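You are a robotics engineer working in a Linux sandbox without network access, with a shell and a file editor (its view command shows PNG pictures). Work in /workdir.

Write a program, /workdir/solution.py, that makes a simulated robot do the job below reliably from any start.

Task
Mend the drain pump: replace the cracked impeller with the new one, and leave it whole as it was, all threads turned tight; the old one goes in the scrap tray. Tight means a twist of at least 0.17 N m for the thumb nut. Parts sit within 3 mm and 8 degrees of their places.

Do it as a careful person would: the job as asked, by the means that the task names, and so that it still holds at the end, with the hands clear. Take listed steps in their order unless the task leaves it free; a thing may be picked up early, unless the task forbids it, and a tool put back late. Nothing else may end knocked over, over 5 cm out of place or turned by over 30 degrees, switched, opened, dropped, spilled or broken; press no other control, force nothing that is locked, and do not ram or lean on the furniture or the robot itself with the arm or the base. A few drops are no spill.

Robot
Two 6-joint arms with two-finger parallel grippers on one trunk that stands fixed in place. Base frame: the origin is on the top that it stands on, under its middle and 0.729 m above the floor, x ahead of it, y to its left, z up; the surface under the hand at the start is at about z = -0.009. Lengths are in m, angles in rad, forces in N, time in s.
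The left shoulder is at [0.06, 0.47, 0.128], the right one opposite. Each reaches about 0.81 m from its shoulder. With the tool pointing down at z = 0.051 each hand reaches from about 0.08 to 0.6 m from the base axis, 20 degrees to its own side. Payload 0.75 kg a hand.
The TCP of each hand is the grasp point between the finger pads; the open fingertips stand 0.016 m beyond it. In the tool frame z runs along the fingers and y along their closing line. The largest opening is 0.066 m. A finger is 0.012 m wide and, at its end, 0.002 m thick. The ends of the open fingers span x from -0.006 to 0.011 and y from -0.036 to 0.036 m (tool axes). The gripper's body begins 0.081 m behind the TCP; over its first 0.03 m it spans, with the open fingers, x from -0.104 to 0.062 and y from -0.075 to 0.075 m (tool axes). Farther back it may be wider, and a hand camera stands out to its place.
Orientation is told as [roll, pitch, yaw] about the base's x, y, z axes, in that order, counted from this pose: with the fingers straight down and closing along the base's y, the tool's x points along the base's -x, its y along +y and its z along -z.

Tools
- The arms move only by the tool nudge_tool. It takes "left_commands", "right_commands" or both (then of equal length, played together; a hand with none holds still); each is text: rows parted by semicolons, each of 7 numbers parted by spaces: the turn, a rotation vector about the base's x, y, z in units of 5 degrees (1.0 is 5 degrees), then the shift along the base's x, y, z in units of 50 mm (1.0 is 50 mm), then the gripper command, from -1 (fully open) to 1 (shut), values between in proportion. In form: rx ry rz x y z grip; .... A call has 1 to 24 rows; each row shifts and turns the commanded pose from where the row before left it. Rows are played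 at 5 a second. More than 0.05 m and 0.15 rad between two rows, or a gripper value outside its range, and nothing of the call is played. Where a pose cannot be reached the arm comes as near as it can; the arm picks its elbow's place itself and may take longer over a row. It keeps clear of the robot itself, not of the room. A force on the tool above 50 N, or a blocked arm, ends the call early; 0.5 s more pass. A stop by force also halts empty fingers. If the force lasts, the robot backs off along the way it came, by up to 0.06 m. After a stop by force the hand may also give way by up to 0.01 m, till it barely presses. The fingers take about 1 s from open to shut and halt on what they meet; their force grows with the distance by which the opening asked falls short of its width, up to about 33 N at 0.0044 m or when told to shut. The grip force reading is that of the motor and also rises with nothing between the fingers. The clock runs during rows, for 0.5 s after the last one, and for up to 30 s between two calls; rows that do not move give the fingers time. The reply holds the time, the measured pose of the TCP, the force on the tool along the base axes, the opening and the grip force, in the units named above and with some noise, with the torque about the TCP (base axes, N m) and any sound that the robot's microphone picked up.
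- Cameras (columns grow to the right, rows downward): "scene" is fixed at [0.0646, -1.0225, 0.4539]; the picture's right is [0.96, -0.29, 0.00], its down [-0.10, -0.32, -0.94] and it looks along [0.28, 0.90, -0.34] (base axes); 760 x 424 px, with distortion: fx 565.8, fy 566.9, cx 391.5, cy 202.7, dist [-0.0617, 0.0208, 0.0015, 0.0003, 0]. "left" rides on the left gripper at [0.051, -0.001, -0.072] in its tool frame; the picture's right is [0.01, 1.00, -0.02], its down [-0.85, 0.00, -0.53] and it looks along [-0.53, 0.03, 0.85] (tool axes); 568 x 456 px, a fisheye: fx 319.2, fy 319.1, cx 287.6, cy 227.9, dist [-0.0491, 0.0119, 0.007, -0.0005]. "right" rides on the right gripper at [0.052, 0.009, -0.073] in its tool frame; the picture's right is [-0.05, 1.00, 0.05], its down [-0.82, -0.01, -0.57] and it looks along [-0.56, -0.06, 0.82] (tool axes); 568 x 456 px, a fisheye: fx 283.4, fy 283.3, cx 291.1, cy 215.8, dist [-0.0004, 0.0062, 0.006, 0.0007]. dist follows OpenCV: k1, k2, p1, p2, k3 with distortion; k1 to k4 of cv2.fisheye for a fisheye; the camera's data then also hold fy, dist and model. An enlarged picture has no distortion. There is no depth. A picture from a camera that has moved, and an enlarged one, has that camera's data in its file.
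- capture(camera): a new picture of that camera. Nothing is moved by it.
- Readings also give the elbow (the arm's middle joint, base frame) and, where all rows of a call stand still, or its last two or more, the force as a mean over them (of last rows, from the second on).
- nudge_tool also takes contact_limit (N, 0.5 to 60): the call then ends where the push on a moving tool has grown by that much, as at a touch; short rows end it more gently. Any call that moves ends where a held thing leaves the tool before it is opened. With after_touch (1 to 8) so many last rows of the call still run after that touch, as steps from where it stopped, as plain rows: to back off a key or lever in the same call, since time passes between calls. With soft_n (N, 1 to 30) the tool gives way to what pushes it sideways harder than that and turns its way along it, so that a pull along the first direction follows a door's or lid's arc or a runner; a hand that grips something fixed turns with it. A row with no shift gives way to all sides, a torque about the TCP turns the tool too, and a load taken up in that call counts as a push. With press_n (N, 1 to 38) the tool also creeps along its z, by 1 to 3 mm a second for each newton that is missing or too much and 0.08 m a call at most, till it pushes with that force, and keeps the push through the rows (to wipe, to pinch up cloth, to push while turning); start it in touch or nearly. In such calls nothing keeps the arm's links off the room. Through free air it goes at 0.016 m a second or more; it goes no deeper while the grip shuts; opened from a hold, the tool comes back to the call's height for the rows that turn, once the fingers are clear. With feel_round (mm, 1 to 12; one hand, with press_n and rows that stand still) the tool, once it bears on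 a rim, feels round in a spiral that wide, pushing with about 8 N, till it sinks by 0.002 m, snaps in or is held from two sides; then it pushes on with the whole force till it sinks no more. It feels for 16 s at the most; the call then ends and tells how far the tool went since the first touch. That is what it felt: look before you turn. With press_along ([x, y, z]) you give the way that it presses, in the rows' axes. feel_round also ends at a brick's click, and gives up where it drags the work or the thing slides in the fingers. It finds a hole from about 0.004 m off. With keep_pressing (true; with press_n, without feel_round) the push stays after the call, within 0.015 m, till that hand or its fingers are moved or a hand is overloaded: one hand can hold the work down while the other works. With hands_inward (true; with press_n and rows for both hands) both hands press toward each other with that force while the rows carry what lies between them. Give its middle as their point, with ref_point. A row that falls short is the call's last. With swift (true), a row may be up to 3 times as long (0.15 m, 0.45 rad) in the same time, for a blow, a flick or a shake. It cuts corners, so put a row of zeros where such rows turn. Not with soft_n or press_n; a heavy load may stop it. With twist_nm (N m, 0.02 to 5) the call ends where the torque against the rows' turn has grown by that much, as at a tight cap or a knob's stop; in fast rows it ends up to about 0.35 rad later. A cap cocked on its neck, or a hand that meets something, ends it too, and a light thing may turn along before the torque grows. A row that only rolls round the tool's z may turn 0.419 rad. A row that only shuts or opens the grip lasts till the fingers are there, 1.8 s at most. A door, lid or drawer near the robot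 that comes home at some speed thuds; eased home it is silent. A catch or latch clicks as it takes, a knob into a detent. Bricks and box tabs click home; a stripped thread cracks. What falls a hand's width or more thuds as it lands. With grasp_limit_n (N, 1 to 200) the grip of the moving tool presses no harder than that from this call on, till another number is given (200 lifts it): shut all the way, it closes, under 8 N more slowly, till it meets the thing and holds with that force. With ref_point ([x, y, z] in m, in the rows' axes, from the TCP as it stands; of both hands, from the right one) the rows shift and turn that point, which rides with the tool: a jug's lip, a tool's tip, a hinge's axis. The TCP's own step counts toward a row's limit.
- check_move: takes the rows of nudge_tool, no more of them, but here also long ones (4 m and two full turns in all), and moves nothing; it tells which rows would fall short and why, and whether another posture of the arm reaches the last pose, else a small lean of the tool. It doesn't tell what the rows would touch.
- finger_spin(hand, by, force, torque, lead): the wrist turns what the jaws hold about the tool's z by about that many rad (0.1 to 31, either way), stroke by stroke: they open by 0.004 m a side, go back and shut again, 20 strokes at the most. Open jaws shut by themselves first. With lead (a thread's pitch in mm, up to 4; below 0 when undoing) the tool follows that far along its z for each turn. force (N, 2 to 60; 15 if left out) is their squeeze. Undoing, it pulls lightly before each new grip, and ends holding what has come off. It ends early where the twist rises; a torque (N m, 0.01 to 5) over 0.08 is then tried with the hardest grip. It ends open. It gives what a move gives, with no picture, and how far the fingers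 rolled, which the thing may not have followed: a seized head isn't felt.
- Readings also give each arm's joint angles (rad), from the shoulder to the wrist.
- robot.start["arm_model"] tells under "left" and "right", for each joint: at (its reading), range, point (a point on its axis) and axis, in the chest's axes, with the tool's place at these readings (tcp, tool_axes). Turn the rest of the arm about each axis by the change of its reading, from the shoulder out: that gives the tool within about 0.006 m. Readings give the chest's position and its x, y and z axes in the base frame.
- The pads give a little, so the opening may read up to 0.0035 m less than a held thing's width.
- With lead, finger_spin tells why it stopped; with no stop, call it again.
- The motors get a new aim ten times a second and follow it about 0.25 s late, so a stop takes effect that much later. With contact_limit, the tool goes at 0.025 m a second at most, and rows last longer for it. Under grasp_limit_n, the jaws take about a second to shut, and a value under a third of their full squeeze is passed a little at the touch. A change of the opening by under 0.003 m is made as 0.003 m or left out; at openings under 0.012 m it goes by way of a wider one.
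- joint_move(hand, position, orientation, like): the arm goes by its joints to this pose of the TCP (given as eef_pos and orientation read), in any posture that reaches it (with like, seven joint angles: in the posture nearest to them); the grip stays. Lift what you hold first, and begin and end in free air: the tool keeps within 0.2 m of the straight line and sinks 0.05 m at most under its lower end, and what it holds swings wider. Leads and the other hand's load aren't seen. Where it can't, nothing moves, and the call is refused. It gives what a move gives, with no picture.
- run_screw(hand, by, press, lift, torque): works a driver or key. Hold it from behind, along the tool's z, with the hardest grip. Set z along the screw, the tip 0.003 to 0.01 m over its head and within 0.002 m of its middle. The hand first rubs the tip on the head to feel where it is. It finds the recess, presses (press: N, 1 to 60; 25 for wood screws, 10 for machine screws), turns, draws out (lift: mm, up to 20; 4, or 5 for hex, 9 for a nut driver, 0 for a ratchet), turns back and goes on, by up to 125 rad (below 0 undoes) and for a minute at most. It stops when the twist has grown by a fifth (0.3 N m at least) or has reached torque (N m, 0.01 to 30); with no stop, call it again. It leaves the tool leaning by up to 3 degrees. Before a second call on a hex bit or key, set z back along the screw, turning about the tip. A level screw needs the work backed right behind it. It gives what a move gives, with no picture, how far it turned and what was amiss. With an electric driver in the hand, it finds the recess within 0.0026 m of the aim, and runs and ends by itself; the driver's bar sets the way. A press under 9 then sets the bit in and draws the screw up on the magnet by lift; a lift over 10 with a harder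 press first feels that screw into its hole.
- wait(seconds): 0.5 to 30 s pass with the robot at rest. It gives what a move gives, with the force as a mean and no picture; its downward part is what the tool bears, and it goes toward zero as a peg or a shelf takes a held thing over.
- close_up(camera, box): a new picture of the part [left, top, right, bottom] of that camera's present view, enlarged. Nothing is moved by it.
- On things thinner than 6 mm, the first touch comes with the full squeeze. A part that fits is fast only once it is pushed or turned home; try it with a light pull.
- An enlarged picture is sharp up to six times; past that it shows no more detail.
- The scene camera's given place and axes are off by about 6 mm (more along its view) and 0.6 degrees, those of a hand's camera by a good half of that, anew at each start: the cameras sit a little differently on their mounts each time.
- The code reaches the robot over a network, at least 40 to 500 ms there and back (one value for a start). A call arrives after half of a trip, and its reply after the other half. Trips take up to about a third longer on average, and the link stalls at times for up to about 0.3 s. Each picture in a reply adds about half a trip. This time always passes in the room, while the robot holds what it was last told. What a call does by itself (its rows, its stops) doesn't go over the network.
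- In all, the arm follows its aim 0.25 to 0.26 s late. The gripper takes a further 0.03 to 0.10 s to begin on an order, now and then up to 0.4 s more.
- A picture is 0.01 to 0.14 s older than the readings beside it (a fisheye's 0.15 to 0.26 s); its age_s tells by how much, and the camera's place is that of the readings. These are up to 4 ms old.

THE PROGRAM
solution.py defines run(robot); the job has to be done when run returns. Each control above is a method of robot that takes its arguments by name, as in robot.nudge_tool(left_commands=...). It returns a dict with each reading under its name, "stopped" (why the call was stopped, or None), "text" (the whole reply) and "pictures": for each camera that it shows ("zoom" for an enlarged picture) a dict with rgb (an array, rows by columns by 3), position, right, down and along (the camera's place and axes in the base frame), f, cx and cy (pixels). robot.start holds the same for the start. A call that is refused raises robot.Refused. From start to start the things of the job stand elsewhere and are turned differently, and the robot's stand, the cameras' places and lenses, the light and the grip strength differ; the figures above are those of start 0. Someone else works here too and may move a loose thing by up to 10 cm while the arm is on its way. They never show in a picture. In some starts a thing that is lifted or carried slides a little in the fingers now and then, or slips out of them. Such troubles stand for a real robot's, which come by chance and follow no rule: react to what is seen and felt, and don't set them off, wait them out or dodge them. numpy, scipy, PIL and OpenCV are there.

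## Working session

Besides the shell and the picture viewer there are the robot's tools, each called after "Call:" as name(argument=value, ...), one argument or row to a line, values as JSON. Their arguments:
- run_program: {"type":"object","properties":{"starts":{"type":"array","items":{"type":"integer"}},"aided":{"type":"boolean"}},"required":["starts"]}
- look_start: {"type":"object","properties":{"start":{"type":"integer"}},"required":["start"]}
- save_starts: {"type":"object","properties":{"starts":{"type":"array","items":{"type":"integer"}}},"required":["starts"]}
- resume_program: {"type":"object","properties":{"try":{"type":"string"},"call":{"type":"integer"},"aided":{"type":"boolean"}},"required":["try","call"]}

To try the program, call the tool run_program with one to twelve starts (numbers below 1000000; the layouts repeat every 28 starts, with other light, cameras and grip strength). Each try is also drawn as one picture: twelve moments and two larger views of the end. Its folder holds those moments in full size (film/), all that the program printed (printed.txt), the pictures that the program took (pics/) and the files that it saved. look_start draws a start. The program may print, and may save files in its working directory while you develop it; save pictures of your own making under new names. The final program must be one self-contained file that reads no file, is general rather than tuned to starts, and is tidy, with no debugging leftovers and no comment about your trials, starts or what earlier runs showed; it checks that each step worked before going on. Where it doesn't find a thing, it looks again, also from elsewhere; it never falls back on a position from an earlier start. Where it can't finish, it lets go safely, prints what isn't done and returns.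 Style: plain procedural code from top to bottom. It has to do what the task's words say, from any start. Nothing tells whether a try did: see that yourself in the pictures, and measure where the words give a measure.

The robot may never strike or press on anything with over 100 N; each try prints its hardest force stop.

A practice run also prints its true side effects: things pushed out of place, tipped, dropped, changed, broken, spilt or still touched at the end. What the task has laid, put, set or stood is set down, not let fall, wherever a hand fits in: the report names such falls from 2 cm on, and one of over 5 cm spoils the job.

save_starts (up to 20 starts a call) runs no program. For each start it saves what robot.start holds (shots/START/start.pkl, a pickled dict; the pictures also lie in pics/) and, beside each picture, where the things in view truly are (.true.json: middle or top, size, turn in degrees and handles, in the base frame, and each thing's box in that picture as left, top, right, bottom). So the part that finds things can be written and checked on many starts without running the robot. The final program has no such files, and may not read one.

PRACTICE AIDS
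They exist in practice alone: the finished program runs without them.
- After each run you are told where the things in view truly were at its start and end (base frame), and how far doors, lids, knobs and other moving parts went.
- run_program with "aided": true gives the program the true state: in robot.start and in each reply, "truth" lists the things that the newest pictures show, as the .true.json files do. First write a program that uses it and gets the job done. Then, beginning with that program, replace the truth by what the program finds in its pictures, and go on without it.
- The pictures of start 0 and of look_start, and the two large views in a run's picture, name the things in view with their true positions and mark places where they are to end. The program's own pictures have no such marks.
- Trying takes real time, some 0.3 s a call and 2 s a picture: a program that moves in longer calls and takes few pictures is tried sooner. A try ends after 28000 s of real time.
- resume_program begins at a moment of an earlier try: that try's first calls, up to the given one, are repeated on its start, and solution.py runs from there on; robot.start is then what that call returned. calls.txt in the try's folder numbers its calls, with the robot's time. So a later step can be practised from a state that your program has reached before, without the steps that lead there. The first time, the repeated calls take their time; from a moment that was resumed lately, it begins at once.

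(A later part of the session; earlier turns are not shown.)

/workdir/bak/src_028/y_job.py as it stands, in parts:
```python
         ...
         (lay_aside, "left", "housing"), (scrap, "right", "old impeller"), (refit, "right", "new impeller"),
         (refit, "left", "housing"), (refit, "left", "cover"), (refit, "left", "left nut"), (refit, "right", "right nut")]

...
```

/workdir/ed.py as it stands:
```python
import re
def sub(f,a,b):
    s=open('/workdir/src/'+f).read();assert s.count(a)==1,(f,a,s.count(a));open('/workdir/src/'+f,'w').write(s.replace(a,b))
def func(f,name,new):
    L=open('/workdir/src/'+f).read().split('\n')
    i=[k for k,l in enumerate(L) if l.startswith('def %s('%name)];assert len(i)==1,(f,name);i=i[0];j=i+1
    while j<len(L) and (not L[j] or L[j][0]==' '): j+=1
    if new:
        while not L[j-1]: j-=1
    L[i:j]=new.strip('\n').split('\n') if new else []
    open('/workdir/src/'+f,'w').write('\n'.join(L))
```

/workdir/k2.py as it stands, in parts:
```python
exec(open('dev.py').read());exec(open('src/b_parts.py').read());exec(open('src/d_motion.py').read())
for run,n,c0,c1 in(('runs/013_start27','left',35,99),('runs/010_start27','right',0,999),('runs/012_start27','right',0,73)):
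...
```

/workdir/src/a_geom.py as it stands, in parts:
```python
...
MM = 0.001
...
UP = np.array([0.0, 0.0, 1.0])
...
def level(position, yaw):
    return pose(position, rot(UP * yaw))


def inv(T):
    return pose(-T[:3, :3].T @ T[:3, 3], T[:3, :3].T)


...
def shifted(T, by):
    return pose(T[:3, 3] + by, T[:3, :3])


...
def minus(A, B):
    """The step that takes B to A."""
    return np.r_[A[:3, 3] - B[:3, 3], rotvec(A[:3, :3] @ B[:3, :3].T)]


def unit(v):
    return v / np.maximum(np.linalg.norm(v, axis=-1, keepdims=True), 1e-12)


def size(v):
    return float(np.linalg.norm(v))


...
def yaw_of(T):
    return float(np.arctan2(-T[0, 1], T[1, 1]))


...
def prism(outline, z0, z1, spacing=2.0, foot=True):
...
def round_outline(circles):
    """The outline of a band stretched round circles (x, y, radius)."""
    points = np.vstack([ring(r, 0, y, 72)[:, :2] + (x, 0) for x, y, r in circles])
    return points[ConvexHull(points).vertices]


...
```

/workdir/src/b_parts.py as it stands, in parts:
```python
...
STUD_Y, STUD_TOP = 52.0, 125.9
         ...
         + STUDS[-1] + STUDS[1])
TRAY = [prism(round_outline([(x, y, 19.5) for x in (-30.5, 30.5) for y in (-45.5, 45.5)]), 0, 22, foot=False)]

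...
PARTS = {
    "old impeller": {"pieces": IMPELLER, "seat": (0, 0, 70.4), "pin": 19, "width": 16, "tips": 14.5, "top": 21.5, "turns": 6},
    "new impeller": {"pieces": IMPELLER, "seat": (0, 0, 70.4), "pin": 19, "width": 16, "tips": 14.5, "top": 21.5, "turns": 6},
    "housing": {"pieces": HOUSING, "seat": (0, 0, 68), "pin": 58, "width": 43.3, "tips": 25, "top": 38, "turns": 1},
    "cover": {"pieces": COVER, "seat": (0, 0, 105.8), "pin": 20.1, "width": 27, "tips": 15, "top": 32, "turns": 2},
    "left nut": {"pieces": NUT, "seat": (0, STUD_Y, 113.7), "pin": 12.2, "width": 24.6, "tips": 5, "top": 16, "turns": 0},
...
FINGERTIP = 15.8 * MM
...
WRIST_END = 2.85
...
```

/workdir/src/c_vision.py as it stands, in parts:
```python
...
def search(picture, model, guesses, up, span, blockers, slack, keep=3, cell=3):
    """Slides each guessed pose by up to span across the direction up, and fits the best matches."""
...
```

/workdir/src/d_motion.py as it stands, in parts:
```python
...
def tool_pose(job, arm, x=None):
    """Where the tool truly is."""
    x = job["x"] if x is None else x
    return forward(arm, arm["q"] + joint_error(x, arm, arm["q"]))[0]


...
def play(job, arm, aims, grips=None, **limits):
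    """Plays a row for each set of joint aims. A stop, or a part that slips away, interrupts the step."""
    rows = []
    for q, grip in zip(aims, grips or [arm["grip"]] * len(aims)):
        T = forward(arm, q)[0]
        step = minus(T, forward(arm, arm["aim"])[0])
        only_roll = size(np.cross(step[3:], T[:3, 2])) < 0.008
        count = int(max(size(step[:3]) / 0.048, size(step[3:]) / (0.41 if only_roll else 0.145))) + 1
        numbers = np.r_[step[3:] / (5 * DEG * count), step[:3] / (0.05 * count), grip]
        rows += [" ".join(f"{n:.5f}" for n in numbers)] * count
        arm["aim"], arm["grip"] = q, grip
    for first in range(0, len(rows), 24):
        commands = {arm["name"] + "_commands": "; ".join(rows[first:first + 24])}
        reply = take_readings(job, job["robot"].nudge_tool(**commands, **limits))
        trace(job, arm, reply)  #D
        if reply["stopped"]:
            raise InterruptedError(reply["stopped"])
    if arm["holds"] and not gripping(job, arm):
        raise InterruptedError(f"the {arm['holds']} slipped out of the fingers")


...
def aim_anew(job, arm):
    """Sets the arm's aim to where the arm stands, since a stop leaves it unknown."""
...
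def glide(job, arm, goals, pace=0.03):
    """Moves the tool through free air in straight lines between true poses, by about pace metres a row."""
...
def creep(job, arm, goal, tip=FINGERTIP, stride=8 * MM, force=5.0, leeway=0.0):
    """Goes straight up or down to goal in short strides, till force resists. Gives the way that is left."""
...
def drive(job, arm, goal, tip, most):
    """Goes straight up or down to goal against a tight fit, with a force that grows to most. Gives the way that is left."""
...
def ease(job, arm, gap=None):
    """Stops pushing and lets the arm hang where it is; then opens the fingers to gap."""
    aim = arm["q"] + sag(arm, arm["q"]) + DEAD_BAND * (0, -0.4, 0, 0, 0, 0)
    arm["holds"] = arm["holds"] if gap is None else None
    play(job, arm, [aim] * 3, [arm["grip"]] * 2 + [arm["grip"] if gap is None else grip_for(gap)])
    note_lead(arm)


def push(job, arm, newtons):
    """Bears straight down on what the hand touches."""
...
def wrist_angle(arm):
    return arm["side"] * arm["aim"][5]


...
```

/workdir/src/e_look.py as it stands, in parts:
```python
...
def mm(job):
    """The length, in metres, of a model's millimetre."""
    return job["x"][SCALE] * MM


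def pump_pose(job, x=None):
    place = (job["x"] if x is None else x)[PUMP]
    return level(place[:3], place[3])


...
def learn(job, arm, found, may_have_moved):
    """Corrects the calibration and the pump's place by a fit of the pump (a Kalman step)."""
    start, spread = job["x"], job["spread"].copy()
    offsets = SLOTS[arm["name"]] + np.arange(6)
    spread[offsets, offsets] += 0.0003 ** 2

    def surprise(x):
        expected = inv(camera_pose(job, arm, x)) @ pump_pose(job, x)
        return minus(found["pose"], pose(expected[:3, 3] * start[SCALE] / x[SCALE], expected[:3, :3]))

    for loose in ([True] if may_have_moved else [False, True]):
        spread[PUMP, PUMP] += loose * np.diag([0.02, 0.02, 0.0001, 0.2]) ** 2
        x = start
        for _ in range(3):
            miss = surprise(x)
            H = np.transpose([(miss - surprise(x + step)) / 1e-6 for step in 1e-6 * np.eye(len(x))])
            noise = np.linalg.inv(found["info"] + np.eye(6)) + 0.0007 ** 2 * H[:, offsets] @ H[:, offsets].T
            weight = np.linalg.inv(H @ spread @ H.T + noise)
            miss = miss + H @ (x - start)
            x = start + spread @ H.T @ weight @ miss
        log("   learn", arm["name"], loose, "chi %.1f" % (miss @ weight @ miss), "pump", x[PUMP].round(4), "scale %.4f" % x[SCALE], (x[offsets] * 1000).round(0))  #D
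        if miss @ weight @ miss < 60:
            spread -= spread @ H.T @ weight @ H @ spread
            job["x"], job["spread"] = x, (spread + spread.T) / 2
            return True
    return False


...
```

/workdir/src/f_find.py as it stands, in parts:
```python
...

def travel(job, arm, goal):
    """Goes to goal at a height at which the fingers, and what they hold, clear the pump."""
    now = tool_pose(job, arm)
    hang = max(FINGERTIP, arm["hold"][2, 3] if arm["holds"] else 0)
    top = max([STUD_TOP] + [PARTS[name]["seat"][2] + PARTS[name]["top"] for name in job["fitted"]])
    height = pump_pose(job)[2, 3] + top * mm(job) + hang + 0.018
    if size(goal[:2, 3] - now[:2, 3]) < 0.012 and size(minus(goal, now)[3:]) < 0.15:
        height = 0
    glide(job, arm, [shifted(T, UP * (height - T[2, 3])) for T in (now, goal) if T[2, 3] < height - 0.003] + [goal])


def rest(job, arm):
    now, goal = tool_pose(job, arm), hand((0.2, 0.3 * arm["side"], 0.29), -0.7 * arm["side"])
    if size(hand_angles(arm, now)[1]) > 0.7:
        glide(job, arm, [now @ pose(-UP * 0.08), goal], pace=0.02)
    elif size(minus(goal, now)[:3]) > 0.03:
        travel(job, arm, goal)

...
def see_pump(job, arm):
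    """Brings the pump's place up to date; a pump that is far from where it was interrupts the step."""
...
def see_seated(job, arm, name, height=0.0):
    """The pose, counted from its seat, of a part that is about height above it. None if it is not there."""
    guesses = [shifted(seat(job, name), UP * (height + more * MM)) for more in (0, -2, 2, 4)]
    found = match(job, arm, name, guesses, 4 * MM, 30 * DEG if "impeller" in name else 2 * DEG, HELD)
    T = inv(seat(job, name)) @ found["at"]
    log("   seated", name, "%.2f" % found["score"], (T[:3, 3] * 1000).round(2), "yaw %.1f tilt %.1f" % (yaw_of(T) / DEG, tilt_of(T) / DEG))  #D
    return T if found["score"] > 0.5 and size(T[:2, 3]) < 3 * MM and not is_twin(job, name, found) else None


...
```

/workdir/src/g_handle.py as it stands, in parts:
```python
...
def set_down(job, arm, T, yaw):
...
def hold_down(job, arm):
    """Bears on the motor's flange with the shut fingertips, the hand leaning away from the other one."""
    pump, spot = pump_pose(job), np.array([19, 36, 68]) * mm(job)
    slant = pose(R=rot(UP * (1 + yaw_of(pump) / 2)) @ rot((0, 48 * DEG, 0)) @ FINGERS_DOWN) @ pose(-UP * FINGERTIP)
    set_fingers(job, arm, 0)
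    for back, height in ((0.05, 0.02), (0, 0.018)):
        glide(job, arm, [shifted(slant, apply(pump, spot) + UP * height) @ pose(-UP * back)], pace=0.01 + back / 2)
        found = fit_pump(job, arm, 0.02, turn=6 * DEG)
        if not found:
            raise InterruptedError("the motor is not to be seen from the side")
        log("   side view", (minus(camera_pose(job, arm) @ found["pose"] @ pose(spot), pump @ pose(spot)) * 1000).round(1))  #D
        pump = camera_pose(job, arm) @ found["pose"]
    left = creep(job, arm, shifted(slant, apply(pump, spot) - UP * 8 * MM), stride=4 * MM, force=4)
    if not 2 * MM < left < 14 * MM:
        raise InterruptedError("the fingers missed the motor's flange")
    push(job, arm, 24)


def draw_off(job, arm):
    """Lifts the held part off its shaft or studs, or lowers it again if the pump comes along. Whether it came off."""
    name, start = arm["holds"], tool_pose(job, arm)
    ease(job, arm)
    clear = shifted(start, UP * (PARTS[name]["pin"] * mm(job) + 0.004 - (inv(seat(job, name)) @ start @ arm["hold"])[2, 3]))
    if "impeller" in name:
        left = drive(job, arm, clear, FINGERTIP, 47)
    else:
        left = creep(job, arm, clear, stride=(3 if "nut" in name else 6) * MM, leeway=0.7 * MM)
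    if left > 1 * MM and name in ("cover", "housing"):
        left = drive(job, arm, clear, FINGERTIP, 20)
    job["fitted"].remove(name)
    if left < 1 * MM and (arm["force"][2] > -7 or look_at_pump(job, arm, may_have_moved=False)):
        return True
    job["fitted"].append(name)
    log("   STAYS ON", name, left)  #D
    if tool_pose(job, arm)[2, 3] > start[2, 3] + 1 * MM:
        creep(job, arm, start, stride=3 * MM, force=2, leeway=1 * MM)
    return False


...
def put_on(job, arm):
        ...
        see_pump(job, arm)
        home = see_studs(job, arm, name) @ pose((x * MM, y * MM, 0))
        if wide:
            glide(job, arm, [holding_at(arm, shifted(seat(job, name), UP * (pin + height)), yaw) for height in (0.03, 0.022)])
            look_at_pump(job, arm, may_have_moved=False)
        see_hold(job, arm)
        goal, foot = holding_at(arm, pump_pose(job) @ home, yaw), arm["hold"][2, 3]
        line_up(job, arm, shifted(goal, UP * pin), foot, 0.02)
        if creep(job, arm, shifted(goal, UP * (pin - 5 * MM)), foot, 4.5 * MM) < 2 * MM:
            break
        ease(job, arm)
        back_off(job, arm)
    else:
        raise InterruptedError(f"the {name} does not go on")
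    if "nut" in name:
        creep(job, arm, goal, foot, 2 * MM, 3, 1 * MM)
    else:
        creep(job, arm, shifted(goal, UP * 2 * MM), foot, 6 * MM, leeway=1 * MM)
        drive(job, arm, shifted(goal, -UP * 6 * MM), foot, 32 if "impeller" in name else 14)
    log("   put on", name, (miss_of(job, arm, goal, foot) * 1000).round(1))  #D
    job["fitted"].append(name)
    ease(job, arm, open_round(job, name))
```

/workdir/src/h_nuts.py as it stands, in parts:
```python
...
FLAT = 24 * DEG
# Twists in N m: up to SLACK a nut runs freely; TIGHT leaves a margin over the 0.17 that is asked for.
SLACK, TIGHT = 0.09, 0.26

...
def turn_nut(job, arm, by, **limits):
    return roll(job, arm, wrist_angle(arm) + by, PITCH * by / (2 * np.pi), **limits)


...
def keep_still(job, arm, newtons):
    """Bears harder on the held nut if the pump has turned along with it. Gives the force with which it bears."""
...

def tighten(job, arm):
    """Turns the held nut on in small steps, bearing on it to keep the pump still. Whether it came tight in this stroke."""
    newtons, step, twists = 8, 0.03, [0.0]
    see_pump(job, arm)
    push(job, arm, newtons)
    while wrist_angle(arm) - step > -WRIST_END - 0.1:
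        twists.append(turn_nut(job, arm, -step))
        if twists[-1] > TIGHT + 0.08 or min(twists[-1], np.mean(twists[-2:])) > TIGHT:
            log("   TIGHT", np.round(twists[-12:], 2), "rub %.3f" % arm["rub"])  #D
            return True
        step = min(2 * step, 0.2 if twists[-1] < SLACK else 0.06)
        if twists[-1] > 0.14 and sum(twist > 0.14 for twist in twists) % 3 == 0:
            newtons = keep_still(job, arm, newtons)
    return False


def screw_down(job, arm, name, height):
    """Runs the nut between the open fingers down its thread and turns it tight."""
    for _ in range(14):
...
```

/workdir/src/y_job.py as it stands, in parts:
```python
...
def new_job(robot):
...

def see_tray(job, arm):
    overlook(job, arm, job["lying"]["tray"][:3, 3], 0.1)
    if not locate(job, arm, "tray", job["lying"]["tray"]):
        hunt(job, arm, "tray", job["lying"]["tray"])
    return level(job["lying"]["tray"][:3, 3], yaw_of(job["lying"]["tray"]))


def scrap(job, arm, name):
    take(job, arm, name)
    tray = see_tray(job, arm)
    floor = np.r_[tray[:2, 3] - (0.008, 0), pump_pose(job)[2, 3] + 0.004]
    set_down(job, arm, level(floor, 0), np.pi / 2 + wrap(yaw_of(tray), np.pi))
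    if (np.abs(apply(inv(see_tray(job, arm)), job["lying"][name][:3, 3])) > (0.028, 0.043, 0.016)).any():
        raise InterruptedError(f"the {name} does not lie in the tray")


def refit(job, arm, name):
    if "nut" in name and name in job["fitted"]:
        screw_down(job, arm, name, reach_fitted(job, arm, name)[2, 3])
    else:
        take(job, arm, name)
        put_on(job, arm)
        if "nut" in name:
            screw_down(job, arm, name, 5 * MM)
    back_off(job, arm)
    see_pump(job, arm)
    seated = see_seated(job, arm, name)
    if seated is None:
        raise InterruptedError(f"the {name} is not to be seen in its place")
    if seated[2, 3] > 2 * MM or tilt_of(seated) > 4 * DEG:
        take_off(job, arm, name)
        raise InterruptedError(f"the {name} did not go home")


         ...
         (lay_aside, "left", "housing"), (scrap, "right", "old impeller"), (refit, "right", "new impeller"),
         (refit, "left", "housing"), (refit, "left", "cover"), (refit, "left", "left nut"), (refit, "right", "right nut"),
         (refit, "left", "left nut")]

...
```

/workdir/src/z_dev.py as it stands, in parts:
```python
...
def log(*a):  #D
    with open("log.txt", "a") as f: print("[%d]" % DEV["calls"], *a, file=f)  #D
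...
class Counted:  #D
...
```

```bash
cd /workdir && cat > e1.py <<'EOF'
from ed import *
sub('b_parts.py','TRAY = [prism(round_outline([(x, y, 19.5) for x in (-30.5, 30.5) for y in (-45.5, 45.5)]), 0, 22, foot=False)]',
 'TRAY = [prism(round_outline([(x, y, radius) for x in (-34, 34) for y in (-49, 49)]), 0, 22, spacing, foot=False)\n        for radius, spacing in ((16, 2), (12, 6))]')
sub('e_look.py','''    spread[offsets, offsets] += 0.0003 ** 2
''','''    spread[offsets, offsets] += 0.0003 ** 2
    # A refitted housing and cover sit a little aside on their studs, so the pump then fits its model less well.
    doubt = 16 if "new impeller" in job["fitted"] and "housing" in job["fitted"] else 1
''')
sub('e_look.py','weight = np.linalg.inv(H @ spread @ H.T + noise)','weight = np.linalg.inv(H @ spread @ H.T + doubt * noise)')
sub('e_look.py','if miss @ weight @ miss < 60:','if miss @ weight @ miss < (80 if loose else 60 / doubt):')
func('f_find.py','travel','''
def travel(job, arm, goal):
    """Goes to goal round the robot's mast, at a height at which the fingers, and what they hold, clear the pump."""
    now = tool_pose(job, arm)
    hang = max(FINGERTIP, arm["hold"][2, 3] if arm["holds"] else 0)
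    top = max([STUD_TOP] + [PARTS[name]["seat"][2] + PARTS[name]["top"] for name in job["fitted"]])
    height = pump_pose(job)[2, 3] + top * mm(job) + hang + 0.018
    legs = [[now], [goal]]
    if size(goal[:2, 3] - now[:2, 3]) > 0.012 or size(minus(goal, now)[3:]) > 0.15:
        for leg in legs:
            place = leg[0][:3, 3]
            if place[2] < height - 0.003:
                leg.append(shifted(leg[-1], UP * (height - place[2])))
            if size(place[:2]) < 0.15:
                leg.append(shifted(leg[-1], unit(place * (1, 1, 0)) * (0.19 - size(place[:2]))))
    glide(job, arm, legs[0][1:] + legs[1][::-1])
''')
sub('f_find.py','size(T[:2, 3]) < 3 * MM and not is_twin','size(T[:2, 3]) < 4 * MM and not is_twin')
sub('d_motion.py','''        if reply["stopped"]:
            raise InterruptedError(reply["stopped"])
''','''        if reply["stopped"] or "out of reach" in reply["text"]:
            raise InterruptedError(reply["stopped"] or f"the {arm['name']} hand did not reach its aim")
''')
sub('g_handle.py','push(job, arm, 24)','push(job, arm, 33)')
sub('g_handle.py','FINGERTIP, 47)','FINGERTIP, 56)')
sub('g_handle.py','''        if creep(job, arm, shifted(goal, UP * (pin - 5 * MM)), foot, 4.5 * MM) < 2 * MM:
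            break
''','''        begun = shifted(goal, UP * (pin - 5 * MM))
        if creep(job, arm, begun, foot, 4.5 * MM) < 2 * MM or "impeller" in name and drive(job, arm, begun, foot, 20) < 1.5 * MM:
            break
''')
sub('g_handle.py','''        drive(job, arm, shifted(goal, -UP * 6 * MM), foot, 32 if "impeller" in name else 14)
''','''        drive(job, arm, shifted(goal, -UP * 6 * MM), foot, 38 if "impeller" in name else 14)
''')
sub('y_job.py','if seated[2, 3] > 2 * MM or tilt','if seated[2, 3] > (1 if "impeller" in name else 2) * MM or tilt')
sub('y_job.py','''    return level(job["lying"]["tray"][:3, 3], yaw_of(job["lying"]["tray"]))''','''    return level(np.r_[job["lying"]["tray"][:2, 3], pump_pose(job)[2, 3] + 0.004], yaw_of(job["lying"]["tray"]))''')
sub('y_job.py','''def see_tray(job, arm):
''','''def see_tray(job, arm):
    """The pose of the tray's floor."""
''')
sub('y_job.py','''    floor = np.r_[tray[:2, 3] - (0.008, 0), pump_pose(job)[2, 3] + 0.004]
    set_down(job, arm, level(floor, 0), np.pi''','''    set_down(job, arm, shifted(tray, (-0.008, 0, 0)), np.pi''')
EOF
python3 e1.py; python3 lg.py 033_start17 625 656 'roll|push|shut|TIGHT' 170 | cut -c1-120;  python3 lg.py 033_start17 795 840 'roll|push|shut|TIGHT' 170 | cut -c1-120
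```

```text
[625] * roll 1.63 left tip [1.8 52.6 120.2] lean [0. 0.2] F [-0.2 -2.4 6.2] M [0.16 0. 0.08] gap 0.0232 lead [1. 19. 22.
[626] * roll 1.42 left tip [2.1 52. 120.1] lean [0.2 0.] F [-0.7 -1.8 5.7] M [0.13 0.09 0.07] gap 0.0232 lead [0. 20. 20
[627] * roll 1.23 left tip [2.3 51.9 120.] lean [0.2 -0.1] F [2.2 -4.2 7.] M [0.24 0.12 0.06] gap 0.0232 lead [1. 21. 18
[628] * roll 1.03 left tip [2.5 51. 120.1] lean [0.1 -0.3] F [1.4 -5.9 12.] M [0.23 0.03 0.07] gap 0.0232 lead [2. 20. 2
[629] * roll 0.83 left tip [2.4 50.6 120.] lean [0.1 -0.5] F [1.3 -2.9 6.5] M [0.23 -0.14 0.04] gap 0.0232 lead [1. 22. 
[630] * roll 0.63 left tip [2. 50.2 120.] lean [0.1 -0.5] F [1.5 -3.3 5.1] M [0.22 -0.08 0.06] gap 0.0232 lead [1. 21. 1
[631] * roll 0.43 left tip [1.7 49.8 120.] lean [0. -0.7] F [1.6 -3.4 5.3] M [0.24 -0.18 0.07] gap 0.0232 lead [1. 22. 1
[632] * roll 0.22 left tip [1.3 49.5 119.8] lean [-0.1 -0.7] F [1.3 -3. 4.7] M [0.2 -0.12 0.08] gap 0.0232 lead [1. 21. 
[633] * roll 0.03 left tip [0.9 49.1 119.8] lean [-0.2 -0.7] F [1.2 -3.1 4.6] M [0.03 0.12 0.08] gap 0.0232 lead [0. 20.
[634] * roll -0.17 left tip [0. 49.1 119.6] lean [-0.4 -0.9] F [0.4 -0.4 4.] M [-0.06 -0.02 0.05] gap 0.0232 lead [1. 22
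[635] * roll -0.37 left tip [-0.5 49.1 119.5] lean [-0.6 -0.9] F [-0.4 -0.9 7.5] M [-0.06 -0.03 0.1] gap 0.0232 lead [1.
[636] * roll -0.57 left tip [-0.9 49.1 119.5] lean [-0.7 -0.8] F [0.4 0.1 5.4] M [-0.01 -0.03 0.02] gap 0.0232 lead [1. 
[637] * roll -0.77 left tip [-1.4 49.2 119.5] lean [-0.8 -0.8] F [1.3 -3.9 7.2] M [0.1 0.04 0.06] gap 0.0232 lead [1. 22
[638] * roll -0.98 left tip [-1.8 49.6 119.6] lean [-0.9 -0.8] F [0.2 -4.6 10.] M [0.09 -0.05 0.1] gap 0.0232 lead [1. 2
[639] * roll -1.18 left tip [-2.2 49.9 119.6] lean [-1.1 -0.7] F [0.1 -3.3 9.] M [0.03 -0.06 0.14] gap 0.0231 lead [1. 2
[640] * roll -1.23 left tip [-2.3 50. 119.6] lean [-1.1 -0.7] F [0.8 -4.6 11.5] M [0.1 -0.01 0.23] gap 0.0231 lead [1. 2
[641] * roll -1.29 left tip [-2.3 50.1 119.4] lean [-1.1 -0.7] F [1. -4.8 9.9] M [0.06 -0.05 0.17] gap 0.0231 lead [1. 2
[642] * roll -1.35 left tip [-2.4 50.2 119.4] lean [-1.2 -0.6] F [0.6 -4.1 9.6] M [-0.02 -0.11 0.22] gap 0.0232 lead [1.
[643] * roll -1.41 left tip [-2.6 50.4 119.4] lean [-1.2 -0.6] F [-0.1 -1.4 8.2] M [0.02 -0.15 0.28] gap 0.0232 lead [2.
[645] * roll -1.46 left tip [-2.5 49.6 119.4] lean [-1.1 -0.6] F [0.3 -4. 10.] M [-0.12 -0.09 0.27] gap 0.0232 lead [1. 
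[646] * roll -1.52 left tip [-2.6 49.7 119.5] lean [-1.2 -0.5] F [2. -3.2 7.3] M [0. -0.05 0.28] gap 0.0232 lead [2. 23.
[647] * roll -1.58 left tip [-2.5 50. 119.4] lean [-1.2 -0.5] F [1.2 -3. 7.] M [-0.08 -0.08 0.28] gap 0.0232 lead [2. 24
[649] * roll -1.65 left tip [-2.2 50.3 119.2] lean [-1.3 -0.4] F [0. 0.9 5.3] M [-0.06 0.01 0.26] gap 0.0232 lead [3. 22
[650] * roll -1.71 left tip [-2.4 50.5 119.] lean [-1.2 -0.3] F [-1.1 -1.9 6.1] M [-0.06 -0.03 0.19] gap 0.0232 lead [2.
[651] * roll -1.77 left tip [-2.3 50.6 118.9] lean [-1.2 -0.3] F [-0.1 -2.1 5.3] M [-0.08 0.03 0.14] gap 0.023 lead [2. 
[652] * roll -1.83 left tip [-2.2 50.8 118.8] lean [-1.2 -0.2] F [1.1 -2.1 5.2] M [-0.08 -0.01 0.13] gap 0.0228 lead [2.
[653] * roll -1.95 left tip [-2.1 51.1 118.5] lean [-1.2 -0.1] F [0.2 -1.5 4.7] M [-0.05 -0.04 0.01] gap 0.022 lead [2. 
[654] * roll -2.14 left tip [-1.8 51.3 118.3] lean [-1.4 -0.] F [-1.3 -0.3 5.] M [0.08 -0.09 0.43] gap 0.0217 lead [4. 2
[654] TIGHT [0.13 0.18 0.24 0.23 0.24 0.24 0.22 0.15 0.1 0.09 -0.03 0.39] rub 0.042 
[795] * roll 1.94 right tip [-2.1 -52.8 118.9] lean [-0.3 0.8] F [1. 4.4 9.] M [-0.29 -0.12 0.1] gap 0.0217 lead [1. 21.
[796] * roll 1.74 right tip [-2.1 -52.3 118.9] lean [-0.2 1.] F [0.5 5.2 11.6] M [-0.37 -0.1 0.09] gap 0.0217 lead [1. 2
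[797] * roll 1.55 right tip [-2. -52. 118.9] lean [-0.1 1.1] F [1.3 4.8 6.9] M [-0.28 -0.1 0.09] gap 0.0217 lead [0. 23.
[798] * roll 1.35 right tip [-1.7 -51.5 118.7] lean [-0.1 1.3] F [1.7 3.6 6.7] M [-0.26 -0.02 0.05] gap 0.0217 lead [1. 
[799] * roll 1.15 right tip [-1.4 -51.2 118.6] lean [-0.1 1.3] F [2.3 3.1 10.7] M [-0.19 -0.06 0.06] gap 0.0217 lead [2.
[800] * roll 0.94 right tip [-1.2 -50.8 118.6] lean [0. 1.4] F [1.2 3.8 7.1] M [-0.13 0.15 0.07] gap 0.0217 lead [1. 22.
[801] * roll 0.74 right tip [-0.8 -50.6 118.6] lean [0.2 1.5] F [2. 4.3 9.5] M [-0.1 0.19 0.1] gap 0.0217 lead [1. 22. 1
[802] * roll 0.54 right tip [-0.4 -50.5 118.6] lean [0.3 1.4] F [0.4 4.6 5.8] M [-0.05 0. 0.08] gap 0.0217 lead [0. 22. 
[803] * roll 0.35 right tip [0. -50.5 118.7] lean [0.4 1.4] F [1. 3.4 6.] M [-0.1 -0.06 0.07] gap 0.0217 lead [-0. 22. 1
[804] * roll 0.15 right tip [0.6 -50.8 118.5] lean [0.5 1.4] F [0.7 2.8 6.3] M [-0.08 -0.02 0.06] gap 0.0217 lead [1. 22
[805] * roll -0.05 right tip [1. -51. 118.5] lean [0.6 1.3] F [1.2 2.1 6.5] M [-0.06 -0.13 0.08] gap 0.0217 lead [1. 22.
[806] * roll -0.25 right tip [1.4 -51.1 118.5] lean [0.8 1.4] F [0.5 2.4 6.6] M [-0.1 -0.07 0.1] gap 0.0217 lead [1. 23.
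[807] * roll -0.45 right tip [1.7 -51.4 118.4] lean [0.8 1.2] F [-0.6 1.4 6.3] M [0.08 -0.12 0.03] gap 0.0217 lead [1. 2
[808] * roll -0.66 right tip [2. -51.8 118.3] lean [0.9 1.1] F [1.6 2.5 6.] M [0.07 -0.16 0.1] gap 0.0217 lead [1. 22. 1
[809] * roll -0.85 right tip [2.1 -52.3 118.2] lean [0.8 0.8] F [-0.3 1.7 5.9] M [0.16 -0.1 0.18] gap 0.0217 lead [1. 20
[810] * roll -0.91 right tip [2.1 -52.4 118.2] lean [1. 0.8] F [0. 2.2 4.4] M [0.23 0.04 0.2] gap 0.0217 lead [0. 21. 12
[811] * roll -0.97 right tip [2.3 -52.7 118.3] lean [0.9 0.8] F [0.1 1. 6.6] M [0.15 -0.2 0.25] gap 0.0217 lead [1. 21. 
[812] * roll -1.03 right tip [2.2 -52.8 118.3] lean [0.9 0.7] F [0.8 1.1 7.] M [0.29 0.02 0.29] gap 0.0216 lead [1. 21. 
[813] * roll -1.08 right tip [2.2 -53. 118.3] lean [0.9 0.7] F [0.8 1.6 5.7] M [0.15 -0.19 0.33] gap 0.0216 lead [1. 21.
[815] * roll -1.14 right tip [2.4 -53. 118.2] lean [0.9 0.7] F [1.7 2.4 8.6] M [0.17 -0.06 0.43] gap 0.0216 lead [0. 21.
[815] TIGHT [0.01 -0. 0.02 0.04 -0.03 0.04 0.12 0.14 0.19 0.23 0.27 0.37] rub 0.064 
[830] * roll 2.65 left tip [-0.3 55.4 118.1] lean [-0.5 1.8] F [-0.5 1.8 0.7] M [0.02 0.04 -0.04] gap 0.0357 lead [-5. 3
[834] * shut left tip [0.2 52.9 119.2] lean [0.1 0.2] F [3.3 -6.8 1.3] M [-0.06 0.18 -0.02] gap 0.0217 lead [-4. -24. 30
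[835] * push 3 left tip [0.3 52.9 119.1] lean [0.2 0.] F [-0.2 3.2 0.] M [-0.11 0.14 -0.06] gap 0.0217 lead [-1. 15. 4. 
[837] * push 8 left tip [0. 53.2 119.2] lean [0.2 0.1] F [-0.1 2.8 5.6] M [-0.25 0.12 -0.09] gap 0.0217 lead [0. 22. 18.
[838] * roll 2.63 left tip [-0. 53.4 119.1] lean [0.2 0.2] F [0. 0.8 6.] M [-0.22 0.03 0.21] gap 0.0217 lead [0. 21. 20.
[839] * roll 2.58 left tip [0.1 53.4 119.] lean [0.1 0.2] F [0.2 0.2 5.5] M [0.04 0.02 0.44] gap 0.0217 lead [1. 20. 20.
[839] TIGHT [0. 0.17 0.4] rub 0.041 
```

```bash
cd /workdir && cat > x2.py <<'EOF'
def run(robot):
    robot=Counted(robot);job=new_job(robot);arm=job['arms']['right'];arm['grip']=1.0;job['part']=None
    for way in (1,):
      for x in (0.13,0.17,0.2,0.23,0.26,0.29,0.33):
        ease(job,arm);a0=arm['side']*arm['q'][5];m0=arm['torque'][2]
        try:
            play(job,arm,[arm['aim']+np.r_[0,0,0,0,0,arm['side']*way*.005*k] for k in range(1,25)],twist_nm=x)
            print(way,x,'no stop',round(a0,3),round(arm['side']*arm['q'][5],3),m0,arm['torque'][2]);break
        except InterruptedError as e:
            print(way,x,round(a0,3),round(arm['side']*arm['q'][5],3),m0,arm['torque'][2],str(e)[:60]);aim_anew(job,arm)
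EOF
python3 build.py x2.py resume=033_start19:s9:863
```

```text
resume at call 863 s9
```

Call:
resume_program(
  try="033_start19",
  call=863,
)

```text
start 19: the program ran to its end; ended at 1359 s after 14 calls; force stops 0; side effects: dp nut1 is still touched; picture: runs/034_start19/film.png
truly, at the start (base frame, m): new impeller middle [0.11, -0.11, 0.021], turned -9.0 degrees; pump housing middle [0.232, -0.067, 0.098], turned -78.0 degrees; inlet cover middle [0.248, -0.064, 0.133], turned -78.0 degrees; thumb nut middle [0.237, -0.013, 0.133], turned -78.0 degrees; thumb nut middle [0.259, -0.115, 0.133], turned -78.0 degrees; scrap top [0.319, -0.278, 0.016], turned 90.0 degrees; scrap tray middle [0.319, -0.278, 0.023], turned 90.0 degrees; leaflet middle [0.505, -0.415, 0.132], turned -88.0 degrees; pump motor middle [0.253, -0.063, 0.074], turned -78.0 degrees; pump repair board middle [0.25, -0.051, 0.006], turned -90.0 degrees
truly, at the end (base frame, m): pump housing middle [0.232, -0.064, 0.098], turned -76.0 degrees; inlet cover middle [0.248, -0.061, 0.133], turned -76.0 degrees; thumb nut middle [0.236, -0.01, 0.133], turned -8.0 degrees; thumb nut middle [0.261, -0.11, 0.133], turned 113.0 degrees; cracked impeller middle [0.314, -0.272, 0.027], turned -89.0 degrees; scrap top [0.318, -0.277, 0.016], turned 90.0 degrees; pump motor middle [0.253, -0.059, 0.074], turned -76.0 degrees; pump repair board middle [0.25, -0.051, 0.006], turned -90.0 degrees; scrap tray middle [0.318, -0.277, 0.023], turned 90.0 degrees; leaflet middle [0.505, -0.415, 0.132], turned -88.0 degrees; purple serger cone middle [0.536, 0.01, -0.126], turned -90.0 degrees; thread stand parts board middle [0.488, -0.25, -0.174], turned -90.0 degrees
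1 0.13 1.15 1.153 0.01 0.0 stopped in row 4 (right hand): the torque grew by the amount
1 0.17 1.154 1.157 0.13 0.0 stopped in row 5 (right hand): the torque grew by the amount
1 0.2 1.157 1.171 0.02 -0.02 stopped in row 6 (right hand): the torque grew by the amount
1 0.23 no stop 1.172 1.287 0.04 -0.2
```

```bash
cd /workdir && cat > e1.py <<'EOF'
from ed import *
func('h_nuts.py','tighten','''
def tighten(job, arm):
    """Turns the held nut on in small steps, bearing on it to keep the pump still. Whether it came tight in this stroke."""
    newtons, step, twists = 10, 0.03, [0.0]
    see_pump(job, arm)
    push(job, arm, newtons)
    while wrist_angle(arm) - step > -WRIST_END - 0.1:
        twists.append(turn_nut(job, arm, -step))
        firm = sum(twist > 0.14 for twist in twists)
        enough = np.interp(firm, (8, 20), (FIRM, TIGHT))
        if twists[-1] > enough + 0.07 or min(twists[-1], np.mean(twists[-2:])) > enough:
            log("   TIGHT", np.round(twists[-12:], 2), "rub %.3f" % arm["rub"], firm)  #D
            return True
        step = min(2 * step, 0.2 if twists[-1] < SLACK else 0.06)
        if twists[-1] > 0.14 and firm % 3 == 0:
            newtons = keep_still(job, arm, newtons)
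    return False
''')
sub('h_nuts.py','''# Twists in N m: up to SLACK a nut runs freely; TIGHT leaves a margin over the 0.17 that is asked for.
SLACK, TIGHT = 0.09, 0.26''','''# Twists in N m: up to SLACK a nut runs freely. It is turned to FIRM or, where the pads do not hold that, to TIGHT,
# which still leaves a margin over the 0.17 that is asked for.
SLACK, TIGHT, FIRM = 0.09, 0.25, 0.31''')
sub('y_job.py','''(refit, "right", "right nut"),
         (refit, "left", "left nut")]''','''(refit, "right", "right nut")]''')
EOF
python3 e1.py; python3 build.py
cat > sm.py <<'EOF'
import sys,re,glob
for d in sorted(glob.glob(f'/workdir/runs/{sys.argv[1]}_start*'),key=lambda d:int(d.split('start')[1])):
    L=[re.sub(r'\s+',' ',l).replace('[ ','[') for l in open(d+'/log.txt')]
    P=[[float(v) for v in re.search(r'pump \[(.*)\]',l).group(1).split()] for l in L if re.search(r'CHECKPOINT (s|e)',l)]
    mv=['%d:%.0f/%.0f'%(i,1000*((b[0]-a[0])**2+(b[1]-a[1])**2)**.5,(b[3]-a[3])*57.3) for i,(a,b) in enumerate(zip(P,P[1:])) if abs(b[0]-a[0])+abs(b[1]-a[1])>.006 or abs(b[3]-a[3])>.06]
    chi=[float(re.search(r'chi (\S+)',l).group(1)) for l in L if ' learn ' in l and ' True ' in l]
    sc=lambda rx:min([float(m.group(1)) for l in L for m in [re.search(rx,l)] if m] or [9])
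    print('==',d.split('/')[-1],'moves',mv,'chi',max(chi),'min scores pump %.2f seated %.2f locate %.2f'%(sc(r'_pump score (\S+)'),sc(r'seated \D+ (\d\.\d+)'),sc(r'locate \D+ (\d\.\d+)')),'pull',max([float(m.group(2)) for l in L for m in [re.search(r'drive \[\S+ \S+ ([\d.]+) .*newtons (\S+)',l)] if m] or [0]))
    for l in L:
        if 'TIGHT' in l: print('    TIGHT',' '.join(l.split()[-8:]),end='')
    print()
    for l in L:
        if re.search('TROUBLE|heard|out of reach',l): print('   ',l[:130])
EOF
```

```text
(no output)
```

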